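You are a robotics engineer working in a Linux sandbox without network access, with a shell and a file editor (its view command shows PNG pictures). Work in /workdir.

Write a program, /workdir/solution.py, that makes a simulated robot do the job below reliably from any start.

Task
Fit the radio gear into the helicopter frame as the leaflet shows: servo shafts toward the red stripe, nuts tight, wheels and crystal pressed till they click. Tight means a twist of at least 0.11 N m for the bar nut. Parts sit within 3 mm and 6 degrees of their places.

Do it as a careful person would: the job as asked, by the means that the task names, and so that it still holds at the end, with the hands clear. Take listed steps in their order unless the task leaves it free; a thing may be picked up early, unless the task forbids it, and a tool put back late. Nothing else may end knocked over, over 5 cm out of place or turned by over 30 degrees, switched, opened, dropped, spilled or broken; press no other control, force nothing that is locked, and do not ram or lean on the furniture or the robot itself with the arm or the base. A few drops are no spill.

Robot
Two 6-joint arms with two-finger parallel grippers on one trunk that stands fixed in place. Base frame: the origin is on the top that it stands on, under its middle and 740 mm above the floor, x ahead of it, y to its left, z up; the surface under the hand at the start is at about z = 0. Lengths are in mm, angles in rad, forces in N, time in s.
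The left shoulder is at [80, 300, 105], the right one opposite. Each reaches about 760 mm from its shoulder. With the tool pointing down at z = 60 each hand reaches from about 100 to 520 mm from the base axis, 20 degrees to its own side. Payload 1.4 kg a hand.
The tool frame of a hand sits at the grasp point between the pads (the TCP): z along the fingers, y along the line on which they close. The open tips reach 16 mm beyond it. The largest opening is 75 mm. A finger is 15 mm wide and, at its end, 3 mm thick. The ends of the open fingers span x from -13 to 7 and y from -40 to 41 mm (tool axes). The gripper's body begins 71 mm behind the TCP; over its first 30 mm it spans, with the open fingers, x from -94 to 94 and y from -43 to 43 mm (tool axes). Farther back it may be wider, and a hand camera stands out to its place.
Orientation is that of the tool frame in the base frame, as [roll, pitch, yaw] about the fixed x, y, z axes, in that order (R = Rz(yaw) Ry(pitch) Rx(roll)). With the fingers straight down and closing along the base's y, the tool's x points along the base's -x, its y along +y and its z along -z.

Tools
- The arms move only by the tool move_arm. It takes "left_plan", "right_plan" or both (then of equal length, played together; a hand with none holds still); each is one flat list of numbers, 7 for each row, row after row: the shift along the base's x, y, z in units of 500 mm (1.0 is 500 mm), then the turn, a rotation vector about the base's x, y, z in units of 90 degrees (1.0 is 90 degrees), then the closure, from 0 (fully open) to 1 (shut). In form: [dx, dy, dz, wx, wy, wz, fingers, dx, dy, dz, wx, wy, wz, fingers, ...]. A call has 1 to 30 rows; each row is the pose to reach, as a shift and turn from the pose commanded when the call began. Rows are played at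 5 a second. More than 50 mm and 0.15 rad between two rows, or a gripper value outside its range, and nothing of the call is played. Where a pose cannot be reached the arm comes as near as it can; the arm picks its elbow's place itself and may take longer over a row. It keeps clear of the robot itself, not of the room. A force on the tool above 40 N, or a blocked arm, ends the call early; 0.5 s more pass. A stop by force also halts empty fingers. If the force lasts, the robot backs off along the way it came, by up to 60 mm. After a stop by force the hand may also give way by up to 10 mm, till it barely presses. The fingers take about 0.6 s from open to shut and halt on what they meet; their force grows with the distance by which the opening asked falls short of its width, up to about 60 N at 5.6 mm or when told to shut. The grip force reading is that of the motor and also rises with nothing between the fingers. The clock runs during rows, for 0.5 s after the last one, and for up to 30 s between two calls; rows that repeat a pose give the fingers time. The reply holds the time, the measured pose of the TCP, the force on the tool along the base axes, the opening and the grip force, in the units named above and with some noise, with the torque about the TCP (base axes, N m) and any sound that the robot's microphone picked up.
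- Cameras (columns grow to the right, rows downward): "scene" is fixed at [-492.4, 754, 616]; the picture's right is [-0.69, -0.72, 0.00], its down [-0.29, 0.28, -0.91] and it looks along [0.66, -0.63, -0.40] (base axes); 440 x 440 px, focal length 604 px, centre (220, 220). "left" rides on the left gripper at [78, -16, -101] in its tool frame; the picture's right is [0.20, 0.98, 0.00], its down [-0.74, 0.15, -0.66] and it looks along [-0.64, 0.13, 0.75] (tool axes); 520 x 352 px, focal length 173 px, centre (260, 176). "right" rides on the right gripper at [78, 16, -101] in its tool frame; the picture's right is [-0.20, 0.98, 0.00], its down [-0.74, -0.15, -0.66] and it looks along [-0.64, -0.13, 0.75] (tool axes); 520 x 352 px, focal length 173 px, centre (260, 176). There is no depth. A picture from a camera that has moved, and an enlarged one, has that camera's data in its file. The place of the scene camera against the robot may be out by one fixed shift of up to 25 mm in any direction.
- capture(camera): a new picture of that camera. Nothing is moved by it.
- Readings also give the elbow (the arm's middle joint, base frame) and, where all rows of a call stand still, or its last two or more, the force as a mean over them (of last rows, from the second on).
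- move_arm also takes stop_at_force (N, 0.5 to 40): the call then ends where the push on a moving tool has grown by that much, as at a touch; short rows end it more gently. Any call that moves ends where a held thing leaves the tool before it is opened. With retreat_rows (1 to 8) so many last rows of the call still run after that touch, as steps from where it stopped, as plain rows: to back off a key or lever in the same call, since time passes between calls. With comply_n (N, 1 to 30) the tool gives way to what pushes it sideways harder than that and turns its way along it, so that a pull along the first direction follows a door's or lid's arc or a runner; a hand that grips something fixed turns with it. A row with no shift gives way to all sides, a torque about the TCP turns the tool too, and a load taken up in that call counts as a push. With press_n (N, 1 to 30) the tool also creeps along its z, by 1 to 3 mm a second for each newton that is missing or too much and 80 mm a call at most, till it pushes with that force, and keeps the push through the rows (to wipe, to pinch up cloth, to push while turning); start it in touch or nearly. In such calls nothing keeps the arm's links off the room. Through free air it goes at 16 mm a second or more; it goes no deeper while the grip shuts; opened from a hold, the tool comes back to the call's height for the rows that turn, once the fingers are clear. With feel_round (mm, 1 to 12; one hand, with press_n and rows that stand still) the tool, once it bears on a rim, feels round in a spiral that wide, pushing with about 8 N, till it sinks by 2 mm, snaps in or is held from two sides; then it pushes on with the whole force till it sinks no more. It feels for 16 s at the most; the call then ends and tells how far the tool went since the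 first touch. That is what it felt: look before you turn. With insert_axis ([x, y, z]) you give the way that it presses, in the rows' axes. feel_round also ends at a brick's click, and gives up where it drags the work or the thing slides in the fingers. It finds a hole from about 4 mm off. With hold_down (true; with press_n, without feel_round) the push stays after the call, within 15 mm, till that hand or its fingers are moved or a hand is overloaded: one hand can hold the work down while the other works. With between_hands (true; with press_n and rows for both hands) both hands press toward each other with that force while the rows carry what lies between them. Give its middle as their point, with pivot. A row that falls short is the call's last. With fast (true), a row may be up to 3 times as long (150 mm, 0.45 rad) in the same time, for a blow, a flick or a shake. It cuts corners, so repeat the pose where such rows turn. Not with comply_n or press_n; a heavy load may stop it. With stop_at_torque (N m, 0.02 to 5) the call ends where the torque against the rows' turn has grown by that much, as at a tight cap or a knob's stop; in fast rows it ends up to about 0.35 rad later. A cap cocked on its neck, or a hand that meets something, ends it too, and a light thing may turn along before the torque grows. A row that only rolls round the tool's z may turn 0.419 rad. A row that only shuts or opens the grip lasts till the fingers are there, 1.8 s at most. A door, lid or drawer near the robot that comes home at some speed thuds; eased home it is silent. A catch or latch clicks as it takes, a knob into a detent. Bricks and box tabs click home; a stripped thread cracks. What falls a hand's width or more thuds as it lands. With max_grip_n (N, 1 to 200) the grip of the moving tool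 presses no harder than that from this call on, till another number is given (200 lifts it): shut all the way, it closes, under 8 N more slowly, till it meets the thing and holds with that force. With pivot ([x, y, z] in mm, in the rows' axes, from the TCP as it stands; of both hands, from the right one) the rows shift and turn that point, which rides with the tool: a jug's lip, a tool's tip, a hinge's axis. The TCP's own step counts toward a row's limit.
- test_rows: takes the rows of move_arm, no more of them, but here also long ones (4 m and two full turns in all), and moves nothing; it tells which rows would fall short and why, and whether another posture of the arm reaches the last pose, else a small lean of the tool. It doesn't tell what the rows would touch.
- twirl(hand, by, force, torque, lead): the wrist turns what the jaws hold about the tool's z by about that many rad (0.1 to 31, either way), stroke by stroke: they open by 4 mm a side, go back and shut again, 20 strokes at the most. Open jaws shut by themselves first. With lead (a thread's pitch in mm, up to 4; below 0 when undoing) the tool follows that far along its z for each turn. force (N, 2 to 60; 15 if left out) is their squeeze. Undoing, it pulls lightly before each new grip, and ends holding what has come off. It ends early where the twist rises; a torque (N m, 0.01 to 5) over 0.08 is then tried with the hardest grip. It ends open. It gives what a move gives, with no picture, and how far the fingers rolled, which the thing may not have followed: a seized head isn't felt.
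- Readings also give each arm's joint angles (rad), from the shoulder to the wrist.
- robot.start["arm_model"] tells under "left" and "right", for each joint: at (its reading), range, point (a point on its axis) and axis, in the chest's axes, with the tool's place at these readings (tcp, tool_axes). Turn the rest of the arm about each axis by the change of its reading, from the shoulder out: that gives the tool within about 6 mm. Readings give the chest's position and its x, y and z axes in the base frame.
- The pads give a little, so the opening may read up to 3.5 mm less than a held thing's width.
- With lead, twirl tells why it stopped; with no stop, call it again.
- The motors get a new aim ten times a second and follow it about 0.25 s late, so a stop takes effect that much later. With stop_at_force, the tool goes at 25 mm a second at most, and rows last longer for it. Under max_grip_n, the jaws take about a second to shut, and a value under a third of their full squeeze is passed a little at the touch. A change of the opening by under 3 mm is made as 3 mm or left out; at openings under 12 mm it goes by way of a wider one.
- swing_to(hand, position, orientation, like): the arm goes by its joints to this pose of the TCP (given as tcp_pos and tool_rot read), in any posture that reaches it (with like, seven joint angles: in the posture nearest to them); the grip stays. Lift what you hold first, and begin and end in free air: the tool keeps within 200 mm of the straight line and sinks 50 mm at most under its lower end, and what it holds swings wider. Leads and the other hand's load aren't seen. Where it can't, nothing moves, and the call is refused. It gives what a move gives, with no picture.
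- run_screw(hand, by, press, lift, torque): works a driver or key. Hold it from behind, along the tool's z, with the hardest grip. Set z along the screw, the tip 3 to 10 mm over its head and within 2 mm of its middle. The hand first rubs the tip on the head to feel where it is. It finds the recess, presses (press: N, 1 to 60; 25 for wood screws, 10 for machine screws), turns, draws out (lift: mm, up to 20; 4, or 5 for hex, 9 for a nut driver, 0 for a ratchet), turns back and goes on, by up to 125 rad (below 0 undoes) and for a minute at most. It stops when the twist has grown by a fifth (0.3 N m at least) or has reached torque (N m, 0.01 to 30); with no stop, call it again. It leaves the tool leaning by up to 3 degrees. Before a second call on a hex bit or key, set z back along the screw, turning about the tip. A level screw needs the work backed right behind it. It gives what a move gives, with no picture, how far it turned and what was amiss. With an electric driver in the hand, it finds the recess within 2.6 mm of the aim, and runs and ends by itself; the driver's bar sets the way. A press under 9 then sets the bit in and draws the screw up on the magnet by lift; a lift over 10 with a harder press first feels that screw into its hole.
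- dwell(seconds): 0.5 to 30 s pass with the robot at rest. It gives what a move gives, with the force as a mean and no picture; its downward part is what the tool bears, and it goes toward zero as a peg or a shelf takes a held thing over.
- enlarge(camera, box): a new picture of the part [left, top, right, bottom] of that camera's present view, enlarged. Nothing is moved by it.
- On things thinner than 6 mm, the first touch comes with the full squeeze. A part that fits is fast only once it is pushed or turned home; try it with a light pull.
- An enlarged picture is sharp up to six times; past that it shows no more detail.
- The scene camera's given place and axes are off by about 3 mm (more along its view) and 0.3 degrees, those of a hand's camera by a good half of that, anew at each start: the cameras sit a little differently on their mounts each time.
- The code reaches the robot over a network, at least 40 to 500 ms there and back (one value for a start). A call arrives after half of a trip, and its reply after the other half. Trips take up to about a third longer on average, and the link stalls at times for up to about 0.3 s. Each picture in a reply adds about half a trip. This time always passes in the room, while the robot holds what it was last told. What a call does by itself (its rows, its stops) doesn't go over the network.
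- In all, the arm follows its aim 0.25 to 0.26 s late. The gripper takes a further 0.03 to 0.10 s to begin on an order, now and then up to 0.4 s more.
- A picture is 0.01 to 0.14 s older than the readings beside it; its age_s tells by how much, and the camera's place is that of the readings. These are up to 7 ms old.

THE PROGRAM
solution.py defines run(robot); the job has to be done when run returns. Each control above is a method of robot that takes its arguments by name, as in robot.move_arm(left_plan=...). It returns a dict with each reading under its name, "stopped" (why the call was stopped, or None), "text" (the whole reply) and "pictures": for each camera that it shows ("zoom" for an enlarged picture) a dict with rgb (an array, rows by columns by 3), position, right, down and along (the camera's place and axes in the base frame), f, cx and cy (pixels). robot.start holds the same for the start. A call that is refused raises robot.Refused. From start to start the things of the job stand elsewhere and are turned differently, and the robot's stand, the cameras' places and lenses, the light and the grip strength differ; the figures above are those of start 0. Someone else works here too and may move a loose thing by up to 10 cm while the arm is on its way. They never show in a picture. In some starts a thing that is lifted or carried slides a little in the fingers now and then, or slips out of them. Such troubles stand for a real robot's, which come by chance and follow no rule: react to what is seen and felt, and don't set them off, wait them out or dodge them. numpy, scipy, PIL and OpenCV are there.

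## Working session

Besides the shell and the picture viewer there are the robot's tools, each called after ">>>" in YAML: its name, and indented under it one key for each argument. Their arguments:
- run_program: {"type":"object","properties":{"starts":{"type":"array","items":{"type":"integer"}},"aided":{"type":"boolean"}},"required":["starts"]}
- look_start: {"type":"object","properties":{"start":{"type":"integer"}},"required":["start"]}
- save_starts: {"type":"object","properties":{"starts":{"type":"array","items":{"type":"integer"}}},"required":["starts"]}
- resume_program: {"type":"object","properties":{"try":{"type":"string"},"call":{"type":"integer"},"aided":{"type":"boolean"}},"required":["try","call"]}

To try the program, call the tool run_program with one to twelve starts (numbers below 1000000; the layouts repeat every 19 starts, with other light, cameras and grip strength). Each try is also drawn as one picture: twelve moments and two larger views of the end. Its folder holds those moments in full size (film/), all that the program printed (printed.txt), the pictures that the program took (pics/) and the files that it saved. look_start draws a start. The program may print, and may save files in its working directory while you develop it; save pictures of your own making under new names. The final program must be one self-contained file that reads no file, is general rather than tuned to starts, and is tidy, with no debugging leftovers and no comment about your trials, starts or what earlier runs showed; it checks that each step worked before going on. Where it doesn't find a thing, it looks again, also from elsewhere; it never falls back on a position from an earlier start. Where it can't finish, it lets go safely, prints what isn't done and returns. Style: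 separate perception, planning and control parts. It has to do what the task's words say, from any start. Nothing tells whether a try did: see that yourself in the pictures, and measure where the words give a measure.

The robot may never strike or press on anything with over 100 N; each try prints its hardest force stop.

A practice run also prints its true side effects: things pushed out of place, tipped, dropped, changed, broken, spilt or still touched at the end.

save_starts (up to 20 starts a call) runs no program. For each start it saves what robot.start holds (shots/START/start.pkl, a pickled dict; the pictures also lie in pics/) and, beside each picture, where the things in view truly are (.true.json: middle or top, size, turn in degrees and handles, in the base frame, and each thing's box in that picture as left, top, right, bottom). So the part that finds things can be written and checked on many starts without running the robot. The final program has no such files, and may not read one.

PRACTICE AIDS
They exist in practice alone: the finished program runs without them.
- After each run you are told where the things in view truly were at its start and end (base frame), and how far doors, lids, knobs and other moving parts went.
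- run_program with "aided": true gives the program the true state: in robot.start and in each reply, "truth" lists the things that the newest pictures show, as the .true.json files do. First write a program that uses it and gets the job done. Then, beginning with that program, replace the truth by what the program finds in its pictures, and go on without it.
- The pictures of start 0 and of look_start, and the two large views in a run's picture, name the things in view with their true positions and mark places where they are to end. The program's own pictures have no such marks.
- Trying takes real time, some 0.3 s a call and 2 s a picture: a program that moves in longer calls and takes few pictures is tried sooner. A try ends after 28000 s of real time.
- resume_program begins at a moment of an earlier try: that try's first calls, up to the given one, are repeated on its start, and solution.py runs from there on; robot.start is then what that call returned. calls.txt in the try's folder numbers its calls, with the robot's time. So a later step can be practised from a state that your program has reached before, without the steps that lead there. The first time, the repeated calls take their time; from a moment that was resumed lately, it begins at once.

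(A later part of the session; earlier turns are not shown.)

```bash
cd /workdir; cat src/f_find.py src/g_scene.py src/h_plan.py
```

```text
# ======================================================================================
# Perception: finding things
# ======================================================================================

RANDOM = np.random.default_rng(1)
BENCH_PITCH = 2.5
BENCH = np.stack([*np.mgrid[-490:135:BENCH_PITCH, -410:350:BENCH_PITCH], np.zeros((250, 304))], -1)


class Evidence:
    """What a view shows beyond the bodies that are known to be in it."""
    COARSE = 4

    def __init__(self, view, bodies):
        self.view, self.bodies = view, [*bodies, *view.blockers]
        pixels = np.mgrid[1.5:view.size[0]:self.COARSE, 1.5:view.size[1]:self.COARSE].T
        hits = cast(self.bodies, view.eye, view.eye + view.rays(pixels.reshape(-1, 2)))
        self.depth, material, self.which = (hit.reshape(pixels.shape[:2]) for hit in hits)
        self.suits = colour_table()[:, view.binned]
        self.known = np.zeros(view.binned.shape, np.float32)
        for index in np.unique(material[material >= 0]):
            np.maximum(self.known, self.suits[index] * self.spread(material == index), out=self.known)
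        self.hidden = self.spread(self.which >= len(bodies))

    def spread(self, mask):
        grown = cv2.dilate(mask.astype(np.uint8), np.ones((3, 3), np.uint8))
        return cv2.resize(grown, self.view.size, interpolation=cv2.INTER_NEAREST)

    def spots(self, kind, ground):
        """Places, with strengths, where a patch of a part's colours and size is unexplained."""
        new = self.suits[[MATERIAL[name] for name in kind.colours]].max(0) - self.known - self.hidden
        points = BENCH + (ground.under(BENCH) + np.ptp(kind.shape.corners, 0).min() * 0.7)[..., None] * Z
        heat = cv2.remap(np.maximum(new, 0), self.view.project(points)[0].astype(np.float32), None, cv2.INTER_LINEAR)
        width = kind.patch / BENCH_PITCH
        heat = cv2.GaussianBlur(heat, (0, 0), 0.25 * width) - cv2.GaussianBlur(heat, (0, 0), 0.9 * width)
        peaks = (heat > 0.26) & (heat == cv2.dilate(heat, np.ones((2 * round(0.7 * width) + 1,) * 2)))
        return list(zip(heat[peaks], points[peaks]))

    def explains(self, points):
        """Whether the view sees past each point onto something that is known."""
        clear = cv2.erode(cv2.blur(self.known, (5, 5)), np.ones((3, 3))) * (1 - self.hidden)
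        pixels, depth = self.view.project(points)
        pixels = pixels.astype(np.float32)
        return (cv2.remap(clear, pixels, None, cv2.INTER_NEAREST) > 0.45) & (
            depth < cv2.remap(self.depth, pixels / self.COARSE, None, cv2.INTER_NEAREST))

    def lookup(self, points, materials):
        """How well each point's colour suits its material and the backdrop, and if it shows."""
        pixels, depth = self.view.project(points)
        u, v = (np.clip(pixels[..., k] + 0.5, 0, self.view.size[k] - 1).astype(np.intp) for k in (0, 1))
        shows = (np.abs(u - pixels[..., 0]) + np.abs(v - pixels[..., 1]) <= 1) & (
            depth < self.depth[v // self.COARSE, u // self.COARSE] + 5)
        return self.suits[materials, v, u], self.known[v, u], shows

    def gain(self, shape, poses):
        """The area (mm^2) that the shape would explain at each pose, less that it would spoil."""
        points, normals, materials = shape.skin
        sight = unit(carry(inverse(poses), self.view.eye) - shape.middle)
        suits, known, shows = self.lookup(carry(poses, points), materials)
        return (np.maximum(sight @ normals.T, 0) * (suits - 0.8 * known - 0.2) * shows).sum(-1)

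    def agreement(self, body):
        """How well the colours agree with a body (0 to 1), the share of it that shows, and its gain."""
        view = self.view
        pixels = view.project(carry(body.pose, body.shape.corners))[0]
        (left, top), (right, bottom) = pixels.min(0), pixels.max(0)
        rays = view.rays(np.mgrid[left:right:64j, top:bottom:64j].reshape(2, -1).T)
        depth, material, _ = cast([body], view.eye, view.eye + rays)
        on = material >= 0
        suits, known, shows = self.lookup(view.eye + rays[on] * depth[on, None], material[on])
        area = (right - left) * (bottom - top) * (depth[on] / view.f / 63) ** 2
        gain = (suits - 0.8 * known - 0.2) * shows @ area
        trust = shows * body.shape.trust[material[on]]
        return suits @ trust / (trust.sum() + 1e-9), shows.sum() / (len(shows) + 1e-9), gain

    def lacks(self, part):
        """Whether the part's place is well in view and the part is not there."""
        if not in_plain_view(self.view.camera, part.middle[None])[0]:
            return False
        agreement, shown, _ = self.agreement(part)
        return shown > 0.7 and agreement < 0.25


def climb(poses, score, vary, rounds=7):
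    """Improve many guesses side by side, dropping the worse half each round."""
    values, budget = score(poses), len(poses)
    for step in range(rounds):
        keep = np.argsort(-values)[:max(len(poses) // 2, 8)]
        poses, values = poses[keep], values[keep]
        trials = vary(np.repeat(poses, budget // len(poses), 0), 0.72 ** step)
        results = score(trials).reshape(len(poses), -1)
        best = trials.reshape(len(poses), -1, 4, 4)[np.arange(len(poses)), results.argmax(1)]
        better = results.max(1) > values
        poses[better], values[better] = best[better], results.max(1)[better]
    order = np.argsort(-values)
    return poses[order], values[order]


def jiggled(poses, pivot, shift, twist, axes=np.eye(3)):
    """Poses moved at random along some axes, turning about a point of theirs."""
    steps = RANDOM.normal(size=(len(poses), 2, 3)) * [shift, twist] * RANDOM.uniform(0.3, 1.3, (len(poses), 1, 1))
    return nudged(poses @ pose(pivot), (steps @ axes[:3, :3].T).reshape(-1, 6)) @ pose(-pivot)


def upright(up):
    """A rotation that makes a direction point up."""
    return turn(np.pi * X) if up[2] < -0.999 else swing(up, Z)


def fit_part(shape, guess, views, others, prior, slack, pivot=None):
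    """Fit a part's edges; a wheel is also turned till its dots lie on the dark spots."""
    fit = fit_edges(shape, guess, views, others, prior, slack, pivot=pivot)
    if shape is not WHEEL:
        return fit
    turns = pose(rotation=turn(np.arange(-15, 15, 2)[:, None] * DEG * Z))
    light = sum(view.sample(view.project(carry(fit.pose @ turns, WHEEL_DOTS))[0], 1).sum((1, 2)) for view in views)
    best = turns[light.argmin()]
    return fit_edges(shape, fit.pose @ best, views, others, prior, 0.5, guess @ best, pivot)


def track(part, views, others, prior, tool=None):
    """Fit a part near where it is believed to be; if that fits badly, seek it farther off.

    A part in a tool's fingers can only slide and turn between the pads.
    """
    shape = part.shape
    pivot = shape.middle if tool is None else carry(inverse(part.pose) @ tool, PAD)
    best = fit_part(shape, part.pose, views, others, prior, 1.5, pivot)
    if best.support > 0.76:
        return best
    if tool is None:
        shift, twist, axes = np.full(3, 5.0), np.full(3, 0.2), np.eye(3)
    else:
        shift, twist, axes = np.array([5, 0.3, 5]), np.array([0.01, 0.25, 0.01]), tool
    evidence = [Evidence(view, others) for view in views]

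    def vary(poses, scale):
        return jiggled(poses, pivot, shift * scale, twist * scale, axes)

    guesses, _ = climb(vary(np.tile(part.pose, (200, 1, 1)), 1),
                       lambda poses: sum(seen.gain(shape, poses) for seen in evidence), vary)
    fits = [fit_part(shape, guess, views, others, stiffness(shift / 2, twist / 2, axes), 2, pivot) for guess in guesses[:6:2]]
    return max([best, *fits], key=lambda fit: fit.support + 0.06 * (fit is best) - (fit.count < best.count / 2))


@dataclass
class Sighting:
    """A part's pose as the views give it, and how well its edges and colours agree."""
    pose: np.ndarray
    support: float
    agreement: float
    shown: float
    merit: float

    @property
    def likely(self):
        return self.shown > 0.4 and min(self.support, self.agreement) > 0.4 and self.support + self.agreement > 1

    @property
    def sure(self):
        return self.shown > 0.5 and min(self.support, self.agreement) > 0.5 and self.support + self.agreement > 1.25


class Finder:
    """Finds the pose of a loose part in a few views, with the other bodies known."""

    def __init__(self, views, bodies, relief):
        self.views, self.bodies, self.relief = views, bodies, relief
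        self.evidence = [Evidence(view, bodies) for view in views]

    def gain(self, shape, poses):
        return sum(evidence.gain(shape, poses) for evidence in self.evidence) / len(self.evidence)

    def guesses(self, kind, near, rest):
        """Likely poses near a point, with their gains: with a direction up or, for None, leaning anyhow."""
        shape, leaning = kind.shape, rest is None
        if leaning:
            turns = Rotation.random(800, RANDOM).as_matrix()
        else:
            turns = turn(np.linspace(0, 2 * np.pi, 120)[:, None] * Z) @ upright(rest)
        shift = min(0.2 * shape.radius, 6) * (X + Y)
        twist = min(0.4, 12 / shape.radius) * (Z + leaning * (X + Y))

        def score(poses):
            return self.gain(shape, poses) / shape.area - 0.03 * self.relief.wobble(shape, poses)

        def vary(poses, scale):
            slid = poses @ pose(RANDOM.normal(0, 0.1 * scale, (len(poses), 3)) * (shape.high - shape.low))
            return self.relief.settle(shape, jiggled(slid, shape.middle, shift * scale, twist * scale))

        along = RANDOM.normal(0, 0.15, (len(turns), 3)) * (shape.high - shape.low)
        distinct = []
        for guess, value in zip(*climb(vary(pose(near, turns) @ pose(along - shape.middle), 0.4), score, vary)):
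            if all(kind.difference(guess, known) > 0.4 * shape.radius for known, _ in distinct):
                distinct.append((guess, value))
        return distinct[:4 if leaning else 2]

    def glimpse(self, kind, near):
        """Roughly where a part's middle would be near a point; None if it would explain little."""
        guess, gain = max((self.guesses(kind, near, rest)[0] for rest in kind.rests[:2]), key=lambda g: g[1])
        return carry(guess, kind.shape.middle) if gain > 0.04 else None

    def fit(self, kind, guess, leaning, slack=2.0):
        """Fit a guess to each view on its own, since the views disagree a little, and merge the fits."""
        shape, middle = kind.shape, pose(kind.shape.middle)
        prior = stiffness([5, 5, 1.5], 0.15) if leaning else stiffness([5, 5, 0.3], [0.003, 0.003, 0.15])
        weight, pull, marks = prior.copy(), np.zeros(6), []
        for view, evidence in zip(self.views, self.evidence):
            fit = fit_part(shape, guess, [view], self.bodies, prior, slack)
            agreement, shown, gain = evidence.agreement(Body(shape, fit.pose))
            edges = (fit.support - 0.45) * fit.count * shape.spacing / (6 * shape.radius)
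            marks.append((shown + 1e-6, fit.support, agreement, edges + gain / shape.area))
            certainty = loosened(fit.information, 0.5, 0.01)
            weight += certainty
            pull += certainty @ step_between(guess @ middle, kind.nearest(fit.pose, guess) @ middle)
        merged = nudged(guess @ middle, np.linalg.solve(weight, pull)) @ inverse(middle)
        shown, support, agreement, merit = np.transpose(marks)
        likely = 0.1 * merged[2, 2] - 0.15 * leaning - 0.03 * self.relief.wobble(shape, merged)
        return Sighting(merged, np.average(support, weights=shown), np.average(agreement, weights=shown),
                        shown.max(), merit.mean() + likely)

    def locate(self, kind, near, expected=None):
        """The best sighting of a part near a point, or None."""
        shape = kind.shape
        around = near + RANDOM.uniform(-1, 1, (80, 3)) * (shape.radius + 3)
        uneven = np.ptp(self.relief.under(around)) > 2
        found = [] if expected is None else [self.fit(kind, expected, expected[2, 2] < 0.999, 3)]
        for leaning in (False, True):
            if leaning and any(s.sure and (s.support > 0.9 or not uneven) for s in found):
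                break
            guesses = [g for rest in ([None] if leaning else kind.rests) for g in self.guesses(kind, near, rest)]
            enough = max(max(value for _, value in guesses) - 0.25, 0.05)
            fits = [self.fit(kind, guess, leaning) for guess, value in guesses if value > enough]
            if fits:
                best = max(fits, key=lambda s: s.merit)
                fits += [self.fit(kind, flipped, leaning) for flipped in self.flips(kind, best.pose, leaning)]
            found += fits
        return max(found, key=lambda s: s.merit, default=None)

    def flips(self, kind, frame, leaning):
        """Poses with much the same outline, which only details tell apart."""
        middle, flips = pose(kind.shape.middle), [frame]
        quarters = [np.pi / 2 * Z] if kind.shape is GYRO else []
        for vector in [np.pi * X, np.pi * Y, np.pi * Z] + quarters:
            flip = frame @ middle @ pose(rotation=turn(vector)) @ inverse(middle)
            rests = leaning or ((flip @ kind.twins)[:, 2, :3] @ np.transpose(kind.rests)).max() > 0.999
            if rests and all(kind.difference(flip, known) > 1 for known in flips):
                flips.append(flip)
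        return flips[1:]


def mat_colour_in(rgb):
    """The colour of the mat: the bluest of the bright, nearly grey areas."""
    features = colour_features(cv2.GaussianBlur(rgb, (0, 0), 2)[::3, ::3]).reshape(-1, 3)
    bright = features[features[:, 0] > np.percentile(features[:, 0], 90) - 0.5]
    grey = bright[norm(bright[:, 1:]) <= max(0.18, np.percentile(norm(bright[:, 1:]), 5))]
    warmth = grey[:, 1:].sum(1)
    return np.median(grey[warmth <= np.percentile(warmth, 8) + 0.015], 0)


def fit_frame(views, start, others, slack, prior):
    """Fit the helicopter frame's edges, from a guess of where it appears to be."""
    return fit_edges(FRAME, start, views, [Body(GROUND, shifted(start, -8 * Z)), *others], prior, slack)


def find_frame(views, guesses, shift, twist):
    """The best fit of the frame that is reached from these guesses of its pose."""
    evidence = [Evidence(view, []) for view in views]
    for seen in evidence:
        seen.known = np.maximum(seen.suits[MATERIAL["mat"]], seen.suits[MATERIAL["wood"]] / 2)
        seen.suits[MATERIAL["red"]] *= 4
    poses, _ = climb(guesses, lambda poses: sum(seen.gain(FRAME, poses) for seen in evidence),
                     lambda poses, scale: jiggled(poses, FRAME.middle, shift * scale, twist * scale), 9)
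    best = None
    for guess in [*poses[:4], *jiggled(poses, FRAME.middle, [4] * 3, [0.02] * 3)]:
        fit = fit_frame(views, guess, [], 5, stiffness(8, 0.04))
        if best is None or fit.support > best.support:
            best = fit_frame(views, fit.pose, [], 2, stiffness(8, 0.04))
        if best.support > 0.8:
            break
    return best


class Scene:
    """What is known of the bench: the fixtures, the parts, and how high anything else may be."""
    LEVELS = np.array([5, 14, 25, 40, 55, 70, 90, 110, 130])
    PITCH = 5

    def __init__(self, robot_bodies):
        self.parts = []
        self.fixtures = [Body(shape, np.eye(4)) for shape in (FRAME, GROUND, HOLDER, LEAFLET)]
        self.ground = Relief(self.fixtures + robot_bodies)
        cells = np.stack(np.mgrid[:Relief.SIZE[0]:self.PITCH, :Relief.SIZE[1]:self.PITCH], -1)
        self.grid = np.dstack([cells + Relief.CORNER + self.PITCH // 2, np.zeros(cells.shape[:2])])
        self.unseen = np.where(self.ground.under(self.grid) > 0, 0, self.LEVELS[-1]).astype(np.float32)

    def others(self, part=None):
        return [known for known in self.parts if known is not part]

    def bodies(self, without=None):
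        return self.fixtures + self.others(without)

    def relief(self, without=None):
        return Relief(self.others(without), self.ground)

    def finder(self, views, without=None):
        return Finder(views, self.bodies(without), self.relief(without))

    def of_kind(self, kind):
        return [part for part in self.parts if part.kind is kind]

    def missing(self):
        return [kind for kind in KINDS.values() if len(self.of_kind(kind)) < kind.count]

    def carve(self, evidence):
        """Lower the height of the unknown wherever a view sees through it."""
        for level in self.LEVELS[:-1]:
            clear = evidence.explains(self.grid + level * Z) & (self.unseen > level)
            self.unseen[clear] = level if level > self.LEVELS[0] else 0

    def clutter(self):
        """Heights of things that are neither fixtures nor parts, on the grid of a relief."""
        solid = cv2.morphologyEx(self.unseen, cv2.MORPH_OPEN, np.ones((5, 5)))
        return cv2.resize(solid, Relief.SIZE[::-1], interpolation=cv2.INTER_NEAREST)


# ======================================================================================
# Planning: room for the hand, paths and viewpoints
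# ======================================================================================

@lru_cache(32)
def finger_points(opening):
    """Points over the two fingers, closest together at the tips."""
    points = []
    for z in (16, 12, 7, 1, -6, -14, -24, -35, -46, -56):
        front, rear, inner, back = (np.interp(-z, -FINGER[:, 0], FINGER[:, k]) for k in (1, 2, 3, 4))
        for share in np.linspace(0, 1, 4 if z > 0 else 6):
            x = front + 1 + share * (rear - front - 1)
            points += [(x, inner, z), (x, back + share * (inner + 3 - back), z)]
    points = np.array(points) + opening / 2 * Y
    return np.vstack([points, points * [1, -1, 1]])


BODY_POINTS = np.vstack([HAND_BODY.corners, HAND_BODY.skin[0][:150]])


def strain(joints):
    """A cost for postures near the joints' limits or the arm's full stretch; infinite beyond."""
    room = np.minimum(joints - JOINT_LOW, JOINT_HIGH - joints)
    cost = (np.maximum(1 - room / 0.25, 0) ** 2).sum(-1)
    return np.where(room.min(-1) > 0.06, cost, np.inf)


def arm_balls(calibration, joints):
    """Centres and radii of balls that cover an arm and its hand."""
    tool, points, _ = chain(calibration.hand, joints)
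    forearm = np.linspace(points[2], points[3], 4)
    hand = carry(tool, [[-44, 0, -160], [-44, 0, -75], [80, 0, -110], [0, 0, -15]])
    return carry(calibration.base, np.vstack([forearm, hand])), np.array([65, 60, 60, 55, 55, 75, 40, 45])


def room_between(balls, others):
    return (norm(balls[0][:, None] - others[0]) - balls[1][:, None] - others[1]).min()


class Space:
    """The room that a hand has among the things on the bench."""

    def __init__(self, relief, clutter, other_hand):
        self.relief, self.other_hand = relief, other_hand
        self.tight, self.roomy, self.wide = (self.grown(relief.heights, by) for by in (1, 4, 12))
        self.clutter = self.grown(clutter, 4)

    @staticmethod
    def grown(heights, by):
        kernel = cv2.MORPH_ELLIPSE if by < 5 else cv2.MORPH_RECT
        return cv2.dilate(heights, cv2.getStructuringElement(kernel, (2 * by + 1,) * 2))

    def gaps(self, points, *maps):
        cells = self.relief.cells(points)
        return [(points[..., 2] - heights[cells]).min(-1) for heights in maps]

    def headroom(self, tools, opening, load=()):
        """How far (mm) the hand and its load are above everything, with a wide berth."""
        points = carry(tools, np.vstack([BODY_POINTS, finger_points(round(opening))[::3], *load]))
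        apart = norm(points[..., :2] - self.other_hand[:2]).min(-1) > 100
        return np.where(apart, np.minimum(*self.gaps(points, self.wide, self.clutter)), -np.inf)

    def crowding(self, tools, opening):
        """A cost for working this close to things; infinite where the hand would meet one."""
        tight, roomy, soft = self.gaps(carry(tools, finger_points(round(opening))), self.tight, self.roomy, self.clutter)
        body = carry(tools, BODY_POINTS)
        near, wide, brushing = self.gaps(body, self.roomy, self.wide, self.clutter)
        cost = (np.clip(-roomy / 4, 0, 1) + np.clip(1 - wide / 12, 0, 1.5) ** 2
                + np.maximum(-np.minimum(soft, brushing), 0) / 8)
        apart = norm(body[..., :2] - self.other_hand[:2]).min(-1) > 110
        return np.where((tight > -0.3) & (near > 3) & apart, cost, np.inf)


def plan_path(calibration, space, start, end, opening, load=(), berth=25):
    """Postures from one to another, raised at the shoulder wherever the way is not clear."""
    ends = calibration.tool(np.array([start, end]))
    count = int(max(norm(ends[1, :3, 3] - ends[0, :3, 3]) / 10, np.abs(end - start).max() / 0.06)) + 3
    path = np.linspace(start, end, count)
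    shares = np.linspace(0, count - 1, count)
    first, last = np.minimum(space.headroom(ends, opening, load), berth)
    wanted = np.minimum(np.minimum(first + 8 * shares, last + 8 * shares[::-1]), berth) - 1
    lifts = np.arange(0, 0.9, 0.03)
    room = space.headroom(calibration.tool(path[:, None] - lifts[:, None] * SHOULDER_JOINT), opening, load)
    needed = lifts[(room >= np.minimum(wanted, room.max(1))[:, None]).argmax(1)]
    raised = (needed - 0.02 * np.abs(shares[:, None] - shares)).max(1)
    return np.vstack([start, path - raised[:, None] * SHOULDER_JOINT, end])


class Viewpoints:
    """Random reachable postures from which a hand's camera has a target above its fingers."""

    def __init__(self, calibration, targets, distances, elevations, count=1500):
        targets = np.reshape(targets, (-1, 3))
        self.targets = targets[RANDOM.integers(len(targets), size=count)]
        azimuth, roll = RANDOM.uniform(0, 2 * np.pi, (2, count, 1))
        gaze = turn(azimuth * Z) @ turn((90 + RANDOM.uniform(*elevations, (count, 1))) * DEG * Y) @ turn(roll * Z)
        in_picture = RANDOM.uniform([-0.45, -0.65, 1], [0.45, -0.35, 1], (count, 3))
        eyes = self.targets - gaze[..., 2] * RANDOM.uniform(*distances, (count, 1))
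        cameras = pose(eyes, gaze @ swing(in_picture, Z))
        tools = cameras @ inverse(calibration.mount)
        joints = calibration.joints(tools)
        good = strain(joints) < 0.5
        self.targets, self.cameras, self.tools, self.joints = (a[good] for a in (self.targets, cameras, tools, joints))
        self.eyes = self.cameras[:, :3, 3]

    def best(self, cost, space, opening, load=(), bodies=()):
        """The cheapest posture that is clear of things and has a free line of sight, or None."""
        for k in np.argsort(cost):
            if space.headroom(self.tools[k], opening, load) > 25:
                if (cast(bodies, self.eyes[k], self.targets[k] + 6 * COMPASS + 3 * Z)[0] > 0.97).mean() > 0.8:
                    return self.joints[k]
        return None


def way_to_watch(calibration, start, space, point, other_eye, other_balls, bodies):
    """A path to where a hand's camera sees a point across the other camera's line of sight, or None."""
    choices = Viewpoints(calibration, point, (200, 400), (18, 55), 5000)
    sight = choices.eyes - point
    cost = (3 * (unit(sight) @ unit(other_eye - point)) ** 2 + norm(sight) / 200 + strain(choices.joints)
            + 6 * (unit(sight)[:, 2] - 0.62) ** 2 + np.abs(choices.joints - start).max(1) / 6)
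    hidden = np.mean([cast(bodies, spot, choices.eyes)[0] < 1 for spot in point + 10 * COMPASS + 4 * Z], 0)
    cost += 6 * hidden
    apart = (norm(choices.tools[:, None, :3, 3] - other_balls[0]) - other_balls[1]).min(1) > 70
    for k in [k for k in np.argsort(cost) if apart[k] and hidden[k] < 0.5][:200]:
        if room_between(arm_balls(calibration, choices.joints[k]), other_balls) > 25 and space.headroom(choices.tools[k], FULL_OPENING) > 25:
            path = plan_path(calibration, space, start, choices.joints[k], FULL_OPENING)
            if all(room_between(arm_balls(calibration, joints), other_balls) > 25 for joints in path[::-2]):
                return path
    return None


def in_plain_view(cameras, points):
    """Whether each camera has each point near, below it and clear of its fingers."""
    local = carry(inverse(cameras), points)
    away = norm(local)
    flat = local[..., :2] / np.maximum(local[..., 2:], 1e-3)
    steep = cameras[..., 2:3, 3] - points[:, 2] > 0.62 * away
    return steep & (away < 430) & (np.abs(flat[..., 0]) < 1.35) & (np.abs(flat[..., 1] + 0.55) < 0.38)
```

```bash
cd /workdir; cat src/h_zgrasp.py
```

```text
# ======================================================================================
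# Planning: grasps and regrasps
# ======================================================================================

# Points of the pad (tool x, z) that may meet the part, with their costs: the middle, or a corner.
PINCHES = (((0, 11), 0.0), ((4, 13), 0.7), ((-4, 13), 0.7))
LEANS = np.arange(48) * 7.5 * DEG
HOVER = 32.0
REGRASP_COST = 2.5


def box_holds(shape):
    """Holds for a box: across each pair of faces, at the middle or near any edge."""
    size, holds = shape.high - shape.low, []
    for axis in np.eye(3):
        points = [shape.middle + way * (size / 2 - 6) for way in BOX_RESTS if not way @ axis]
        holds.append((axis, size @ axis, size @ axis, [(point, 0.005 * size @ axis) for point in points]))
    return holds


# For each kind: closing axis, width there, width to be cleared, and contact points with costs.
HOLDS = {
    "servo": [(Y, 20, 20, [((0, 0, 30.5), 0), ((0, 0, 33), 0.25), ((0, 0, 22), 0.1)]),
              (X, 40, 50, [((0, 4, 11), 0.3), ((0, -4, 11), 0.3)]),
              (Z, 36, 40, [((-8, 3, 18), 0.6), ((-8, -3, 18), 0.6)])],
    "bar": [(X, 16, 16, [((0, 0, 8), 0), ((0, 0, 11), 0.2)]), (Y, 16, 16, [((0, 0, 12.5), 0.5)])],
    "nut": [(Y, 17.7, 18, [((0, 0, 6), 0), ((0, 0, 8), 0.2)])],
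    "wheel": [(Y, 23, 23, [((0, 0, 6), 0), ((0, 0, 7.5), 0.3)])],
    "crystal": [(Y, 12, 12, [((0, 0, 17), 0), ((1, 0, 16.5), 0.2), ((-1, 0, 16.5), 0.2)]),
                (X, 6, 6, [((0, 0, 17), 0.1)])],
    "receiver": box_holds(RECEIVER), "gyro": box_holds(GYRO), "battery": box_holds(BATTERY)}


@dataclass(eq=False)
class Grasp:
    """The tool's pose in a part's axes, with the point of contact and the widths there."""
    tool: np.ndarray
    contact: np.ndarray
    width: float
    span: float
    cost: float

    def closed_on(self, grip):
        """A part's pose in the tool's axes once the fingers have squared and centred it."""
        squared = swing(grip[:3, :3] @ self.tool[:3, 1], Y) @ grip[:3, :3]
        return pose(carry(grip, self.contact) * [1, 0, 1], squared) @ pose(-self.contact)


@lru_cache
def grasps_of(kind):
    grasps = []
    for axis, width, span, contacts in HOLDS[kind.name]:
        for closing in [axis] if kind.symmetry > 1 and not axis[2] else [axis, -axis]:
            down = -X if axis[2] else -Z
            axes = turn(LEANS[:, None] * closing) @ np.c_[np.cross(closing, down), closing, down]
            for (contact, cost), ((x, z), extra) in itertools.product(contacts, PINCHES[:3 if width < 25 else 1]):
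                for tool in pose(contact, axes) @ pose([-x, 0, -z]):
                    if kind.shape.distances(carry(tool, finger_points(round(width) + 2))).min() > 0.2:
                        grasps.append(Grasp(tool, np.array(contact, float), width, span, cost + extra))
    return np.array(grasps)


def retreat(tool):
    """The way out of a grasp: upward, but never along the line on which the fingers close."""
    closing = tool[..., :3, 1]
    return unit(Z - closing * closing[..., 2:])


def hovering(tool, by=HOVER):
    return shifted(tool, by * retreat(tool))


@dataclass
class Transfer:
    """One carry: the hand, its grasp, the part's pose before and after, and whether that is its seat."""
    hand: str
    grasp: Grasp
    start: np.ndarray
    end: np.ndarray
    final: bool
    cost: float


class TransferPlanner:
    """Finds the next carry that brings a part toward its seat, by way of a regrasp if need be."""
    SPOTS = [(x, y) for x in (-105, -140, -175, -207, -270) for y in range(-260, 261, 20)]

    def __init__(self, part, calibrations, spaces, shunned=()):
        self.part, self.kind, self.calibrations, self.spaces = part, part.kind, calibrations, spaces
        self.relief = spaces["right"].relief
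        self.shunned = shunned

    def costs(self, hand, poses, grasps, finesse, hover=HOVER):
        """The cost of each grasp (last axis) with the part at each pose."""
        tools = poses @ np.array([grasp.tool for grasp in grasps]).reshape(-1, 4, 4)
        calibration = self.calibrations[hand]
        lean = angle_between(tools[..., :3, 2], -Z)
        slant = np.abs(tools[..., 2, 1])
        cost = np.where((lean < 62 * DEG) & (slant < 0.55), (0.1 + 0.4 * finesse) * (lean / 0.5) ** 2 + 6 * slant ** 2, np.inf)
        for by in (0, hover):
            fine = np.isfinite(cost)
            if fine.any():
                joints = calibration.joints(hovering(tools[fine], by))
                cost[fine] += strain(joints) + finesse * np.fmax((1.35 - joints[:, 2]) / 0.4, 0) ** 2
        spans = np.array([grasp.span for grasp in grasps])
        for span in set(spans):
            fine = np.isfinite(cost) & (spans == span)
            if fine.any():
                cost[fine] += np.concatenate([self.spaces[hand].crowding(some, span + 8)
                                              for some in np.array_split(tools[fine], fine.sum() // 500 + 1)])
        return cost

    def plan(self, seat, hover, holder=None, grip=None):
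        """The best carry, or None; holder is the hand that has the part in this grip already."""
        grasps = grasps_of(self.kind) if holder is None else np.append(grasps_of(self.kind), grip)
        own = np.array([grasp.cost for grasp in grasps])
        starts, seats = self.part.pose @ self.kind.twins, seat @ self.kind.twins
        if holder is None:
            pick = {hand: self.costs(hand, starts[:, None], grasps, 0.2) + own + self.dislike(hand, starts, grasps)
                    for hand in HANDS}
        else:
            pick = {hand: np.where((grasps == grip) & (hand == holder), 0, np.inf)[None] for hand in HANDS}
        put = {hand: self.costs(hand, seats[:, None], grasps, 1.0, hover) for hand in HANDS}
        options = []
        for hand in HANDS:
            total = pick[hand].min(0) + put[hand].min(0) + own
            k = total.argmin()
            options.append(Transfer(hand, grasps[k], starts[pick[hand][:, k].argmin()],
                                    seats[put[hand][:, k].argmin()], True, total[k]))
        onward = {hand: put[hand].min(0) + 2 * own for hand in HANDS}
        bound = min(c.min() for c in pick.values()) + min(c.min() for c in onward.values()) + REGRASP_COST
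        if bound < min(option.cost for option in options):
            options += self.regrasps(grasps, starts, pick, onward)
        best = min(options, key=lambda option: option.cost)
        return best if np.isfinite(best.cost) else None

    def dislike(self, hand, starts, grasps):
        """A cost for grasps like those that have failed."""
        tools = starts[:, None] @ np.array([grasp.tool for grasp in grasps])
        return sum(1.5 * (np.abs(tools - failed)[..., :3, :3].max((-1, -2)) < 0.2)
                   for failed_hand, failed in self.shunned if failed_hand == hand)

    def free_spots(self):
        """A few places, apart from one another, with the most room round them."""
        spots = np.c_[self.SPOTS, np.zeros(len(self.SPOTS))]
        spots[:, 2] = self.relief.under(spots)
        ring = carry(pose(rotation=turn(np.arange(40)[:, None] * np.pi / 20 * Z)), X)
        radii = np.arange(2, 110, 6)
        rise = self.relief.under(spots[:, None, None] + radii[:, None, None] * ring) - spots[:, 2, None, None]
        blocked = np.where(radii < 0.8 * self.kind.shape.radius, np.abs(rise).max(2), rise.max(2)) > 1
        room = np.where(blocked.any(1), radii[blocked.argmax(1)], radii[-1]) * (spots[:, 2] <= MAT_TOP + 1)
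        chosen = []
        for k in np.argsort(-room):
            if room[k] > min(self.kind.shape.radius, 40) + 8 and all(norm(spots[k] - spot) > 70 for spot in chosen):
                chosen.append(spots[k])
        return chosen[:8]

    def stations(self):
        """Poses in which the part can be set down and taken anew."""
        kind = self.kind
        rests = [Z] if self.part.pose[2, 2] > -0.3 else [Z] + [up for up in (X, Y, -Y) if up[0] or kind.symmetry < 3]
        yaws = np.arange(0, 2 * np.pi / kind.symmetry - 0.01, np.pi / 6)
        return np.array([pose(spot, turn(yaw * Z) @ upright(up)) @ pose(-kind.shape.middle)
                         for spot in self.free_spots() for up in rests for yaw in yaws]).reshape(-1, 4, 4)

    def anywhere(self, hand, grip, opening):
        """A pose on a free spot for a part that is held anyhow, as nearly upright as it is; or None."""
        shape, grasp = self.kind.shape, Grasp(inverse(grip), None, opening, opening, 0.0)
        up = max(self.kind.rests, key=lambda rest: self.part.pose[2, :3] @ rest)
        level = swing(self.part.pose[:3, :3] @ up, Z) @ self.part.pose[:3, :3]
        poses = np.array([pose(spot, turn(yaw * Z) @ level) @ pose(-shape.middle)
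                          for spot in self.free_spots() for yaw in np.arange(12) * np.pi / 6]).reshape(-1, 4, 4)
        for height in (0, 4, 10) if len(poses) else ():
            raised = shifted(self.relief.settle(shape, poses), height * Z)
            cost = self.costs(hand, raised[:, None], [grasp], 0.2)[:, 0] + raised[:, 2, 3] / 2
            if np.isfinite(cost.min()):
                return raised[cost.argmin()]
        return None

    def regrasps(self, grasps, starts, pick, onward):
        """Carries to stations, each costed with what remains to be done from there."""
        shape, twins = self.kind.shape, self.kind.twins
        stations = self.stations()
        if not len(stations):
            return []
        stations = self.relief.settle(shape, stations)
        stations = stations[np.ptp(self.relief.under(carry(stations, shape.skin[0] * 1.1)), 1) < 1]
        remaining = 9.0 - 3 * (stations[:, 2, 2] - self.part.pose[2, 2])
        for hand in HANDS:
            best = np.argsort(onward[hand])[:12]
            again = self.costs(hand, (stations[:, None] @ twins)[:, :, None], grasps[best], 0.2) + onward[hand][best]
            remaining = np.minimum(remaining, again.min((1, 2)))
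        remaining += REGRASP_COST + norm(stations[:, :3, 3] - self.part.middle) / 500
        options = []
        for hand in HANDS:
            usable = np.flatnonzero(np.isfinite(pick[hand].min(0)))
            for k in np.argsort(remaining)[:40] if len(usable) else ():
                if remaining[k] + pick[hand].min() > min([option.cost for option in options], default=np.inf) or len(options) > 16 * (1 + HANDS.index(hand)):
                    break
                releases, tilt_cost = self.releases(stations[k] @ twins[::max(1, len(twins) // 12)], grasps[usable])
                total = self.costs(hand, releases, grasps[usable], 0.2) + tilt_cost + pick[hand].min(0)[usable]
                best = np.unravel_index(total.argmin(), total.shape)
                if np.isfinite(total[best]):
                    start = starts[pick[hand][:, usable[best[-1]]].argmin()]
                    options.append(Transfer(hand, grasps[usable[best[-1]]], start, releases[best], False, total[best] + remaining[k]))
        return options

    def releases(self, poses, grasps):
        """For each tilt, pose and grasp: the part tipped about the closing line, so little that it falls back."""
        shape = self.kind.shape
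        size = np.ptp(carry(poses[0], shape.corners), 0)
        safe = 0.6 * np.arctan2(min(shape.high[:2] - shape.low[:2]), size[2])
        tilts = np.linspace(-1, 1, 5 if self.part.pose[2, 2] < 0.8 else 1) * min(safe, 0.4) * (self.part.pose[2, 2] < 0.8)
        closing = np.array([grasp.tool[:3, 1] for grasp in grasps])
        middle = pose(shape.middle)
        tipped = (poses @ middle)[:, None] @ pose(rotation=turn(tilts[:, None, None, None] * closing)) @ inverse(middle)
        floor = carry(poses[0], shape.corners)[:, 2].min()
        lowest = (tipped[..., 2, :3] @ shape.corners.T).min(-1) + tipped[..., 2, 3]
        return shifted(tipped, (floor - lowest)[..., None] * Z), (tilts[:, None, None] / safe) ** 2


def stances(calibrations, spaces, point, pinch, opening, least_lean=0):
    """A hand, and the longest clockwise run of its poses that keep a point of the tool on a point."""
    headings = turn(np.arange(0, -720, -6)[:, None] * DEG * Z)
    options = []
    for hand, lean in itertools.product(HANDS, range(least_lean, 41, 5)):
        tools = pose(point, headings @ turn(-lean * DEG * Y) @ DOWN) @ pose(-pinch)
        fine = spaces[hand].crowding(tools, opening) < 3
        for rise in (0, 12):
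            joints = calibrations[hand].joints(shifted(tools, rise * Z))
            fine &= (strain(joints) < 0.3) & (joints[:, 2] > 0.8)
        run = max(np.split(np.arange(len(fine)), np.flatnonzero(~fine)), key=len)[1:]
        options.append((min(6 * len(run), 160) - 2 * lean - 100 * (len(run) < 8), hand, tools[run[:30]]))
    return max(options, key=lambda option: option[0])[1:]
```

```bash
cd /workdir; cat src/i_control.py
```

```text
# ======================================================================================
# Control: the soft joints and the cameras
# ======================================================================================

class Setback(Exception):
    """A step did not go as planned."""


SAG = np.array([0, -0.55, -0.55, -2, -4, 0]) * 1e-3
FRICTION = np.array([6.5, 3, 5, 12, 13, 12]) * 1e-3
FRICTION_PER_TORQUE = np.array([0, 2.2, 2.2, 5, 6, 0]) * 1e-3
RUN_UP = 0.025
LANDING_WAYS = np.array([1, 1, -1, 1, 1, 1])
CREEP_PULLS = 0.8 * np.array([[1, 0, 0, 0, 0, 0], [0, 0, 1, 1, 0, 0]])
PRESS_FORCES = (5, 10, 15, 20, 25, 29, 33)
CREEP_TIME = np.array([42, 110, 55, 140, 350, 260.])


def resting_lag(hand, joints, ways):
    """How far each joint comes to rest behind its aim, by the way (-1 to 1) that it was pulled."""
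    torque = weight_torque(hand, joints)
    return SAG * torque + ways * (FRICTION + FRICTION_PER_TORQUE * np.abs(torque))


def picture_pose(picture):
    axes = np.transpose([picture["right"], picture["down"], picture["along"]])
    return pose(picture["position"], turn(turn_of(axes)))


class Arm:
    """One arm.  Its aim is what the motors are told; its joints are where it truly is."""

    def __init__(self, robot, hand):
        self.robot, self.hand = robot, hand
        self.reply = robot.dwell(seconds=0.5)
        self.lens = robot.capture(camera=hand)["pictures"][hand]
        self.calibration = Calibration(hand, inverse(self.read_pose) @ picture_pose(self.lens))
        self.trim = np.zeros(6)
        self.read = joints_for(hand, self.read_pose)
        self.aim = self.read.copy()
        self.local_error = np.zeros(6)
        self.asked_opening = FULL_OPENING
        self.held, self.grip = None, None
        self.mat_colour = PLAIN_MAT
        self.clicked = False

    def reading(self, name):
        return np.asarray(self.reply[f"{self.hand}_{name}"], float)

    @property
    def read_pose(self):
        return pose(self.reading("tcp_pos"), Rotation.from_euler("xyz", self.reading("tool_rot")).as_matrix())

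    @property
    def opening(self):
        return float(self.reading("width"))

    @property
    def joints(self):
        return self.read + self.correction(self.read, self.aim - self.read)

    @property
    def tool(self):
        return self.calibration.tool(self.joints)

    @property
    def camera(self):
        return self.tool @ self.calibration.mount

    @property
    def fingers(self):
        return Body(hand_shape(round(2 * self.opening) / 2), self.tool)

    @property
    def load(self):
        """Points of the held part in the tool's axes, as a list of none or one array."""
        return [carry(self.grip, self.held.shape.skin[0][:50])] if self.held else []

    def bodies(self):
        base = self.calibration.base
        return [Body(body.shape, base @ body.pose) for body in arm_bodies(self.hand, self.joints)]

    def correction(self, joints, lag):
        return self.calibration.correction(self.calibration.terms(joints, lag)) + self.local_error

    def aim_for(self, joints, ways):
        """The aim that brings the joints to rest here when they come moving in these ways."""
        lag = resting_lag(self.hand, joints, ways)
        return joints + lag - self.correction(joints, lag)

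    def call(self, control, **arguments):
        try:
            return getattr(self.robot, control)(**arguments)
        except self.robot.Refused as refusal:
            raise Setback(str(refusal)) from refusal

    def note(self, reply):
        """Take in the readings after a move."""
        self.reply = reply
        self.read = joints_for(self.hand, self.read_pose, stretch=True)
        self.clicked |= bool(re.search("heard:.*(snap|click)", reply["text"]))
        if reply["stopped"]:
            self.aim = self.read.copy()
            raise Setback(reply["stopped"])

    def wait(self, seconds=0.5):
        self.note(self.call("dwell", seconds=seconds))

    def play(self, aims, opening=None, **options):
        """Send these aims as rows, with more rows between those that lie too far apart."""
        aims = np.vstack([self.aim, aims])
        steps = step_between(tool_pose(self.hand, aims[:-1]), tool_pose(self.hand, aims[1:]))
        counts = np.maximum(norm(steps[:, :3]) / 46, norm(steps[:, 3:]) / 0.14).astype(int) + 2
        aims = np.vstack([np.linspace(a, b, count)[1:] for a, b, count in zip(aims, aims[1:], counts)])
        openings = np.broadcast_to(self.asked_opening if opening is None else opening, len(aims))
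        for first in range(0, len(aims), 30):
            part = np.asarray(aims[first:first + 30])
            steps = step_between(tool_pose(self.hand, self.aim), tool_pose(self.hand, part))
            closure = np.clip(1 - openings[first:first + 30] / FULL_OPENING, 0, 1)
            rows = np.c_[steps[:, :3] / 500, steps[:, 3:] / (90 * DEG), closure]
            reply = self.call("move_arm", **{f"{self.hand}_plan": rows.ravel().tolist()}, **options)
            self.aim, self.asked_opening = part[-1], openings[-1]
            self.note(reply)

    def anchor(self, pull=0.0):
        """Aim the motors outright at where the joints are, since errors add up from call to call."""
        aim = self.aim_for(self.joints, pull)
        tool = tool_pose(self.hand, aim)
        try:
            reply = self.call("swing_to", hand=self.hand, position=tool[:3, 3].tolist(),
                              orientation=Rotation.from_matrix(tool[:3, :3]).as_euler("xyz").tolist())
        except Setback:
            self.play([aim], comply_n=30)
        else:
            self.aim = aim
            self.note(reply)

    def follow(self, path, pace=40.0, opening=None, **options):
        """Run along a path of postures by up to pace mm a row, easing in and out."""
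        tools = tool_pose(self.hand, path)
        steps = step_between(tools[:-1], tools[1:])
        length = np.r_[0, np.cumsum(np.maximum(norm(steps[:, :3]) / pace, norm(steps[:, 3:]) / 0.12) + 1e-6)]
        count = int(np.ceil(length[-1] + 1.5))
        speed = np.minimum(np.minimum(np.arange(1, count + 1) / 2, np.arange(count, 0, -1) / 3), 1)
        marks = np.cumsum(speed) / speed.sum() * length[-1]
        postures = np.transpose([np.interp(marks, length, column) for column in path.T])
        recent = path[-1] - np.vstack([path[0], postures])[-6:][0]
        ways = np.sign(recent) * (np.abs(recent) > 0.012)
        lead = np.linspace(self.aim - path[0], self.aim_for(path[-1], ways) - path[-1], count + 1)[1:]
        self.play(np.vstack([postures + lead, postures[-1] + lead[-1]]), opening, **options)

    def miss(self, goal, point):
        """The step from the tool to a goal, taken at a point that rides with the tool."""
        return step_between(self.tool @ pose(point), goal @ pose(point))

    def posture_for(self, tool):
        joints = self.calibration.joints(tool)
        if not (np.minimum(joints - JOINT_LOW, JOINT_HIGH - joints) > -0.02).all():
            raise Setback("the place is out of reach")
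        return joints

    def glide(self, target, pace=10.0):
        """Bring the joints exactly to a nearby posture.

        A stuck joint cannot make a small step, so it backs off first and takes a run-up.
        The joints that have far to go set off when those have landed, and the shoulder comes down last.
        """
        start = self.joints
        rows = []
        if target[1] - start[1] < RUN_UP and self.tool[2, 3] - self.calibration.tool(target)[2, 3] < 12:
            start[1] = target[1] - 1.5 * RUN_UP
            rows.append(self.aim_for(start, -SHOULDER_JOINT))
        far = np.abs(target - start) > 0.8 * RUN_UP
        ways = np.where(far, np.sign(target - start), LANDING_WAYS)
        end = self.aim_for(target, ways) + ways * self.trim
        waiting = self.aim_for(start, -SHOULDER_JOINT * len(rows))
        back = np.where(far, waiting, self.aim_for(target - ways * RUN_UP, -ways))
        ready = np.where(far, self.aim_for(start, ways), end)
        step = step_between(*tool_pose(self.hand, [start, target]))
        count = int(max(norm(step[:3]) / pace, norm(step[3:]) / 0.07)) + 4
        self.play([*rows, back, *np.linspace(back, ready, 8), *np.linspace(ready, end, count)[1:], end], comply_n=30)
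        self.trim += 0.3 * np.clip(ways * (target - self.joints), -0.006, 0.006) - 0.05 * self.trim

    def reach(self, goal, allowed, point=TIP, tries=4):
        """Bring the tool to a goal in free air, to within the allowed shift and turn."""
        for _ in range(tries):
            if (np.abs(self.miss(goal, point)) < allowed).all():
                return True
            self.glide(self.posture_for(goal))
        return (np.abs(self.miss(goal, point)) < allowed).all()

    def creep(self, shift, point):
        """Ease a point of the tool sideways, by pulling on the joints too gently to break them loose."""
        band = resting_lag(self.hand, self.read, 1) - resting_lag(self.hand, self.read, 0)
        motion = self.calibration.jacobian(self.joints, carry(self.tool, point))[:3]
        times = np.linalg.solve(motion @ np.vstack([CREEP_PULLS * band / CREEP_TIME, SHOULDER_JOINT]).T, shift)[:2]
        longest = max(np.abs(times).max(), 2.0)
        self.anchor(times / longest @ CREEP_PULLS)
        self.wait(min(longest, 20) - 1)
        self.anchor()

    def stroke(self, depth):
        """Lower the tool by the shoulder alone, so that the other joints keep their places."""
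        start = self.joints
        end = start + self.shoulder_turn(depth)
        rows = np.linspace(self.aim_for(start, np.sign(end - start)), self.aim_for(end, np.sign(end - start)), 4)
        self.play(rows, comply_n=30)

    def shoulder_turn(self, depth):
        return SHOULDER_JOINT * -depth / self.calibration.jacobian(self.joints, self.tool[:3, 3])[2, 1]

    def effort(self, force, point, joints=None):
        """What must be added to the aim for a force (N) at a point of the tool."""
        joints = self.joints if joints is None else joints
        place = carry(self.calibration.tool(joints), point)
        return force @ self.calibration.jacobian(joints, place)[:3] / 1000 / JOINT_STIFFNESS

    def press(self, point):
        """Push down with a point of the tool, harder and harder till something clicks."""
        for force in PRESS_FORCES:
            done = self.clicked
            aim = self.aim_for(self.joints, SHOULDER_JOINT) + self.effort(-force * Z, point)
            self.play([*np.linspace(self.aim, aim, 5)[1:], aim, aim])
            if done:
                break
        self.play(np.linspace(self.aim, self.aim_for(self.joints, 0), 5)[1:])

    def sweep(self, tools, push=0.0):
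        """Run through closely spaced poses, leading each joint by its friction and pushing down a little."""
        path = np.array([self.posture_for(tool) for tool in tools])
        ways = np.tanh(np.gradient(path, axis=0) / 0.002)
        self.play([self.aim_for(joints, way) + self.effort(-push * Z, TIP, joints) for joints, way in zip(path, ways)])

    def twist(self, axis_point):
        """The torque (N m) that the readings show against a clockwise turn about an upright axis."""
        lever = (self.tool[:3, 3] - axis_point) @ self.calibration.base[:3, :3] / 1000
        return (self.reading("moment") + np.cross(lever, self.reading("wrist_force")))[2]

    def straight(self, goal, pace=10.0, **options):
        """Move the tool along a straight line."""
        start = self.tool
        path = self.calibration.joints(nudged(start, np.linspace(0, step_between(start, goal), 6)))
        self.follow(np.vstack([self.joints, path[np.isfinite(path).all(1)]]), pace, **options)

    def relax(self, opening=None, **options):
        """Let the motors stop pulling, so that the joints neither creep nor press."""
        self.play([self.aim_for(self.joints, 0)], opening, comply_n=30, **options)

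    def set_opening(self, opening, **options):
        self.play([self.aim], opening, **options)

    def picture(self, box=None):
        """A view from the hand's camera: all of it, or a box of it enlarged."""
        if box is None:
            picture = self.call("capture", camera=self.hand)["pictures"][self.hand]
        else:
            picture = self.call("enlarge", camera=self.hand, box=[int(v) for v in box])["pictures"]["zoom"]
        self.read = joints_for(self.hand, picture_pose(picture) @ inverse(self.calibration.nominal_mount), stretch=True)
        return View(picture, self.camera, self.mat_colour)

    def box_round(self, points, least=87):
        """The box of the camera's view that holds these points."""
        lens = View(self.lens, self.camera, self.mat_colour)
        pixels = np.clip(lens.project(points)[0], 0, lens.size)
        size = np.rint(lens.size * np.clip(((np.ptp(pixels, 0) + 4) / lens.size).max(), least / lens.size[0], 1))
        corner = np.clip(np.rint((pixels.min(0) + pixels.max(0) - size) / 2), 0, lens.size - size)
        return [*corner, *(corner + size)]
```

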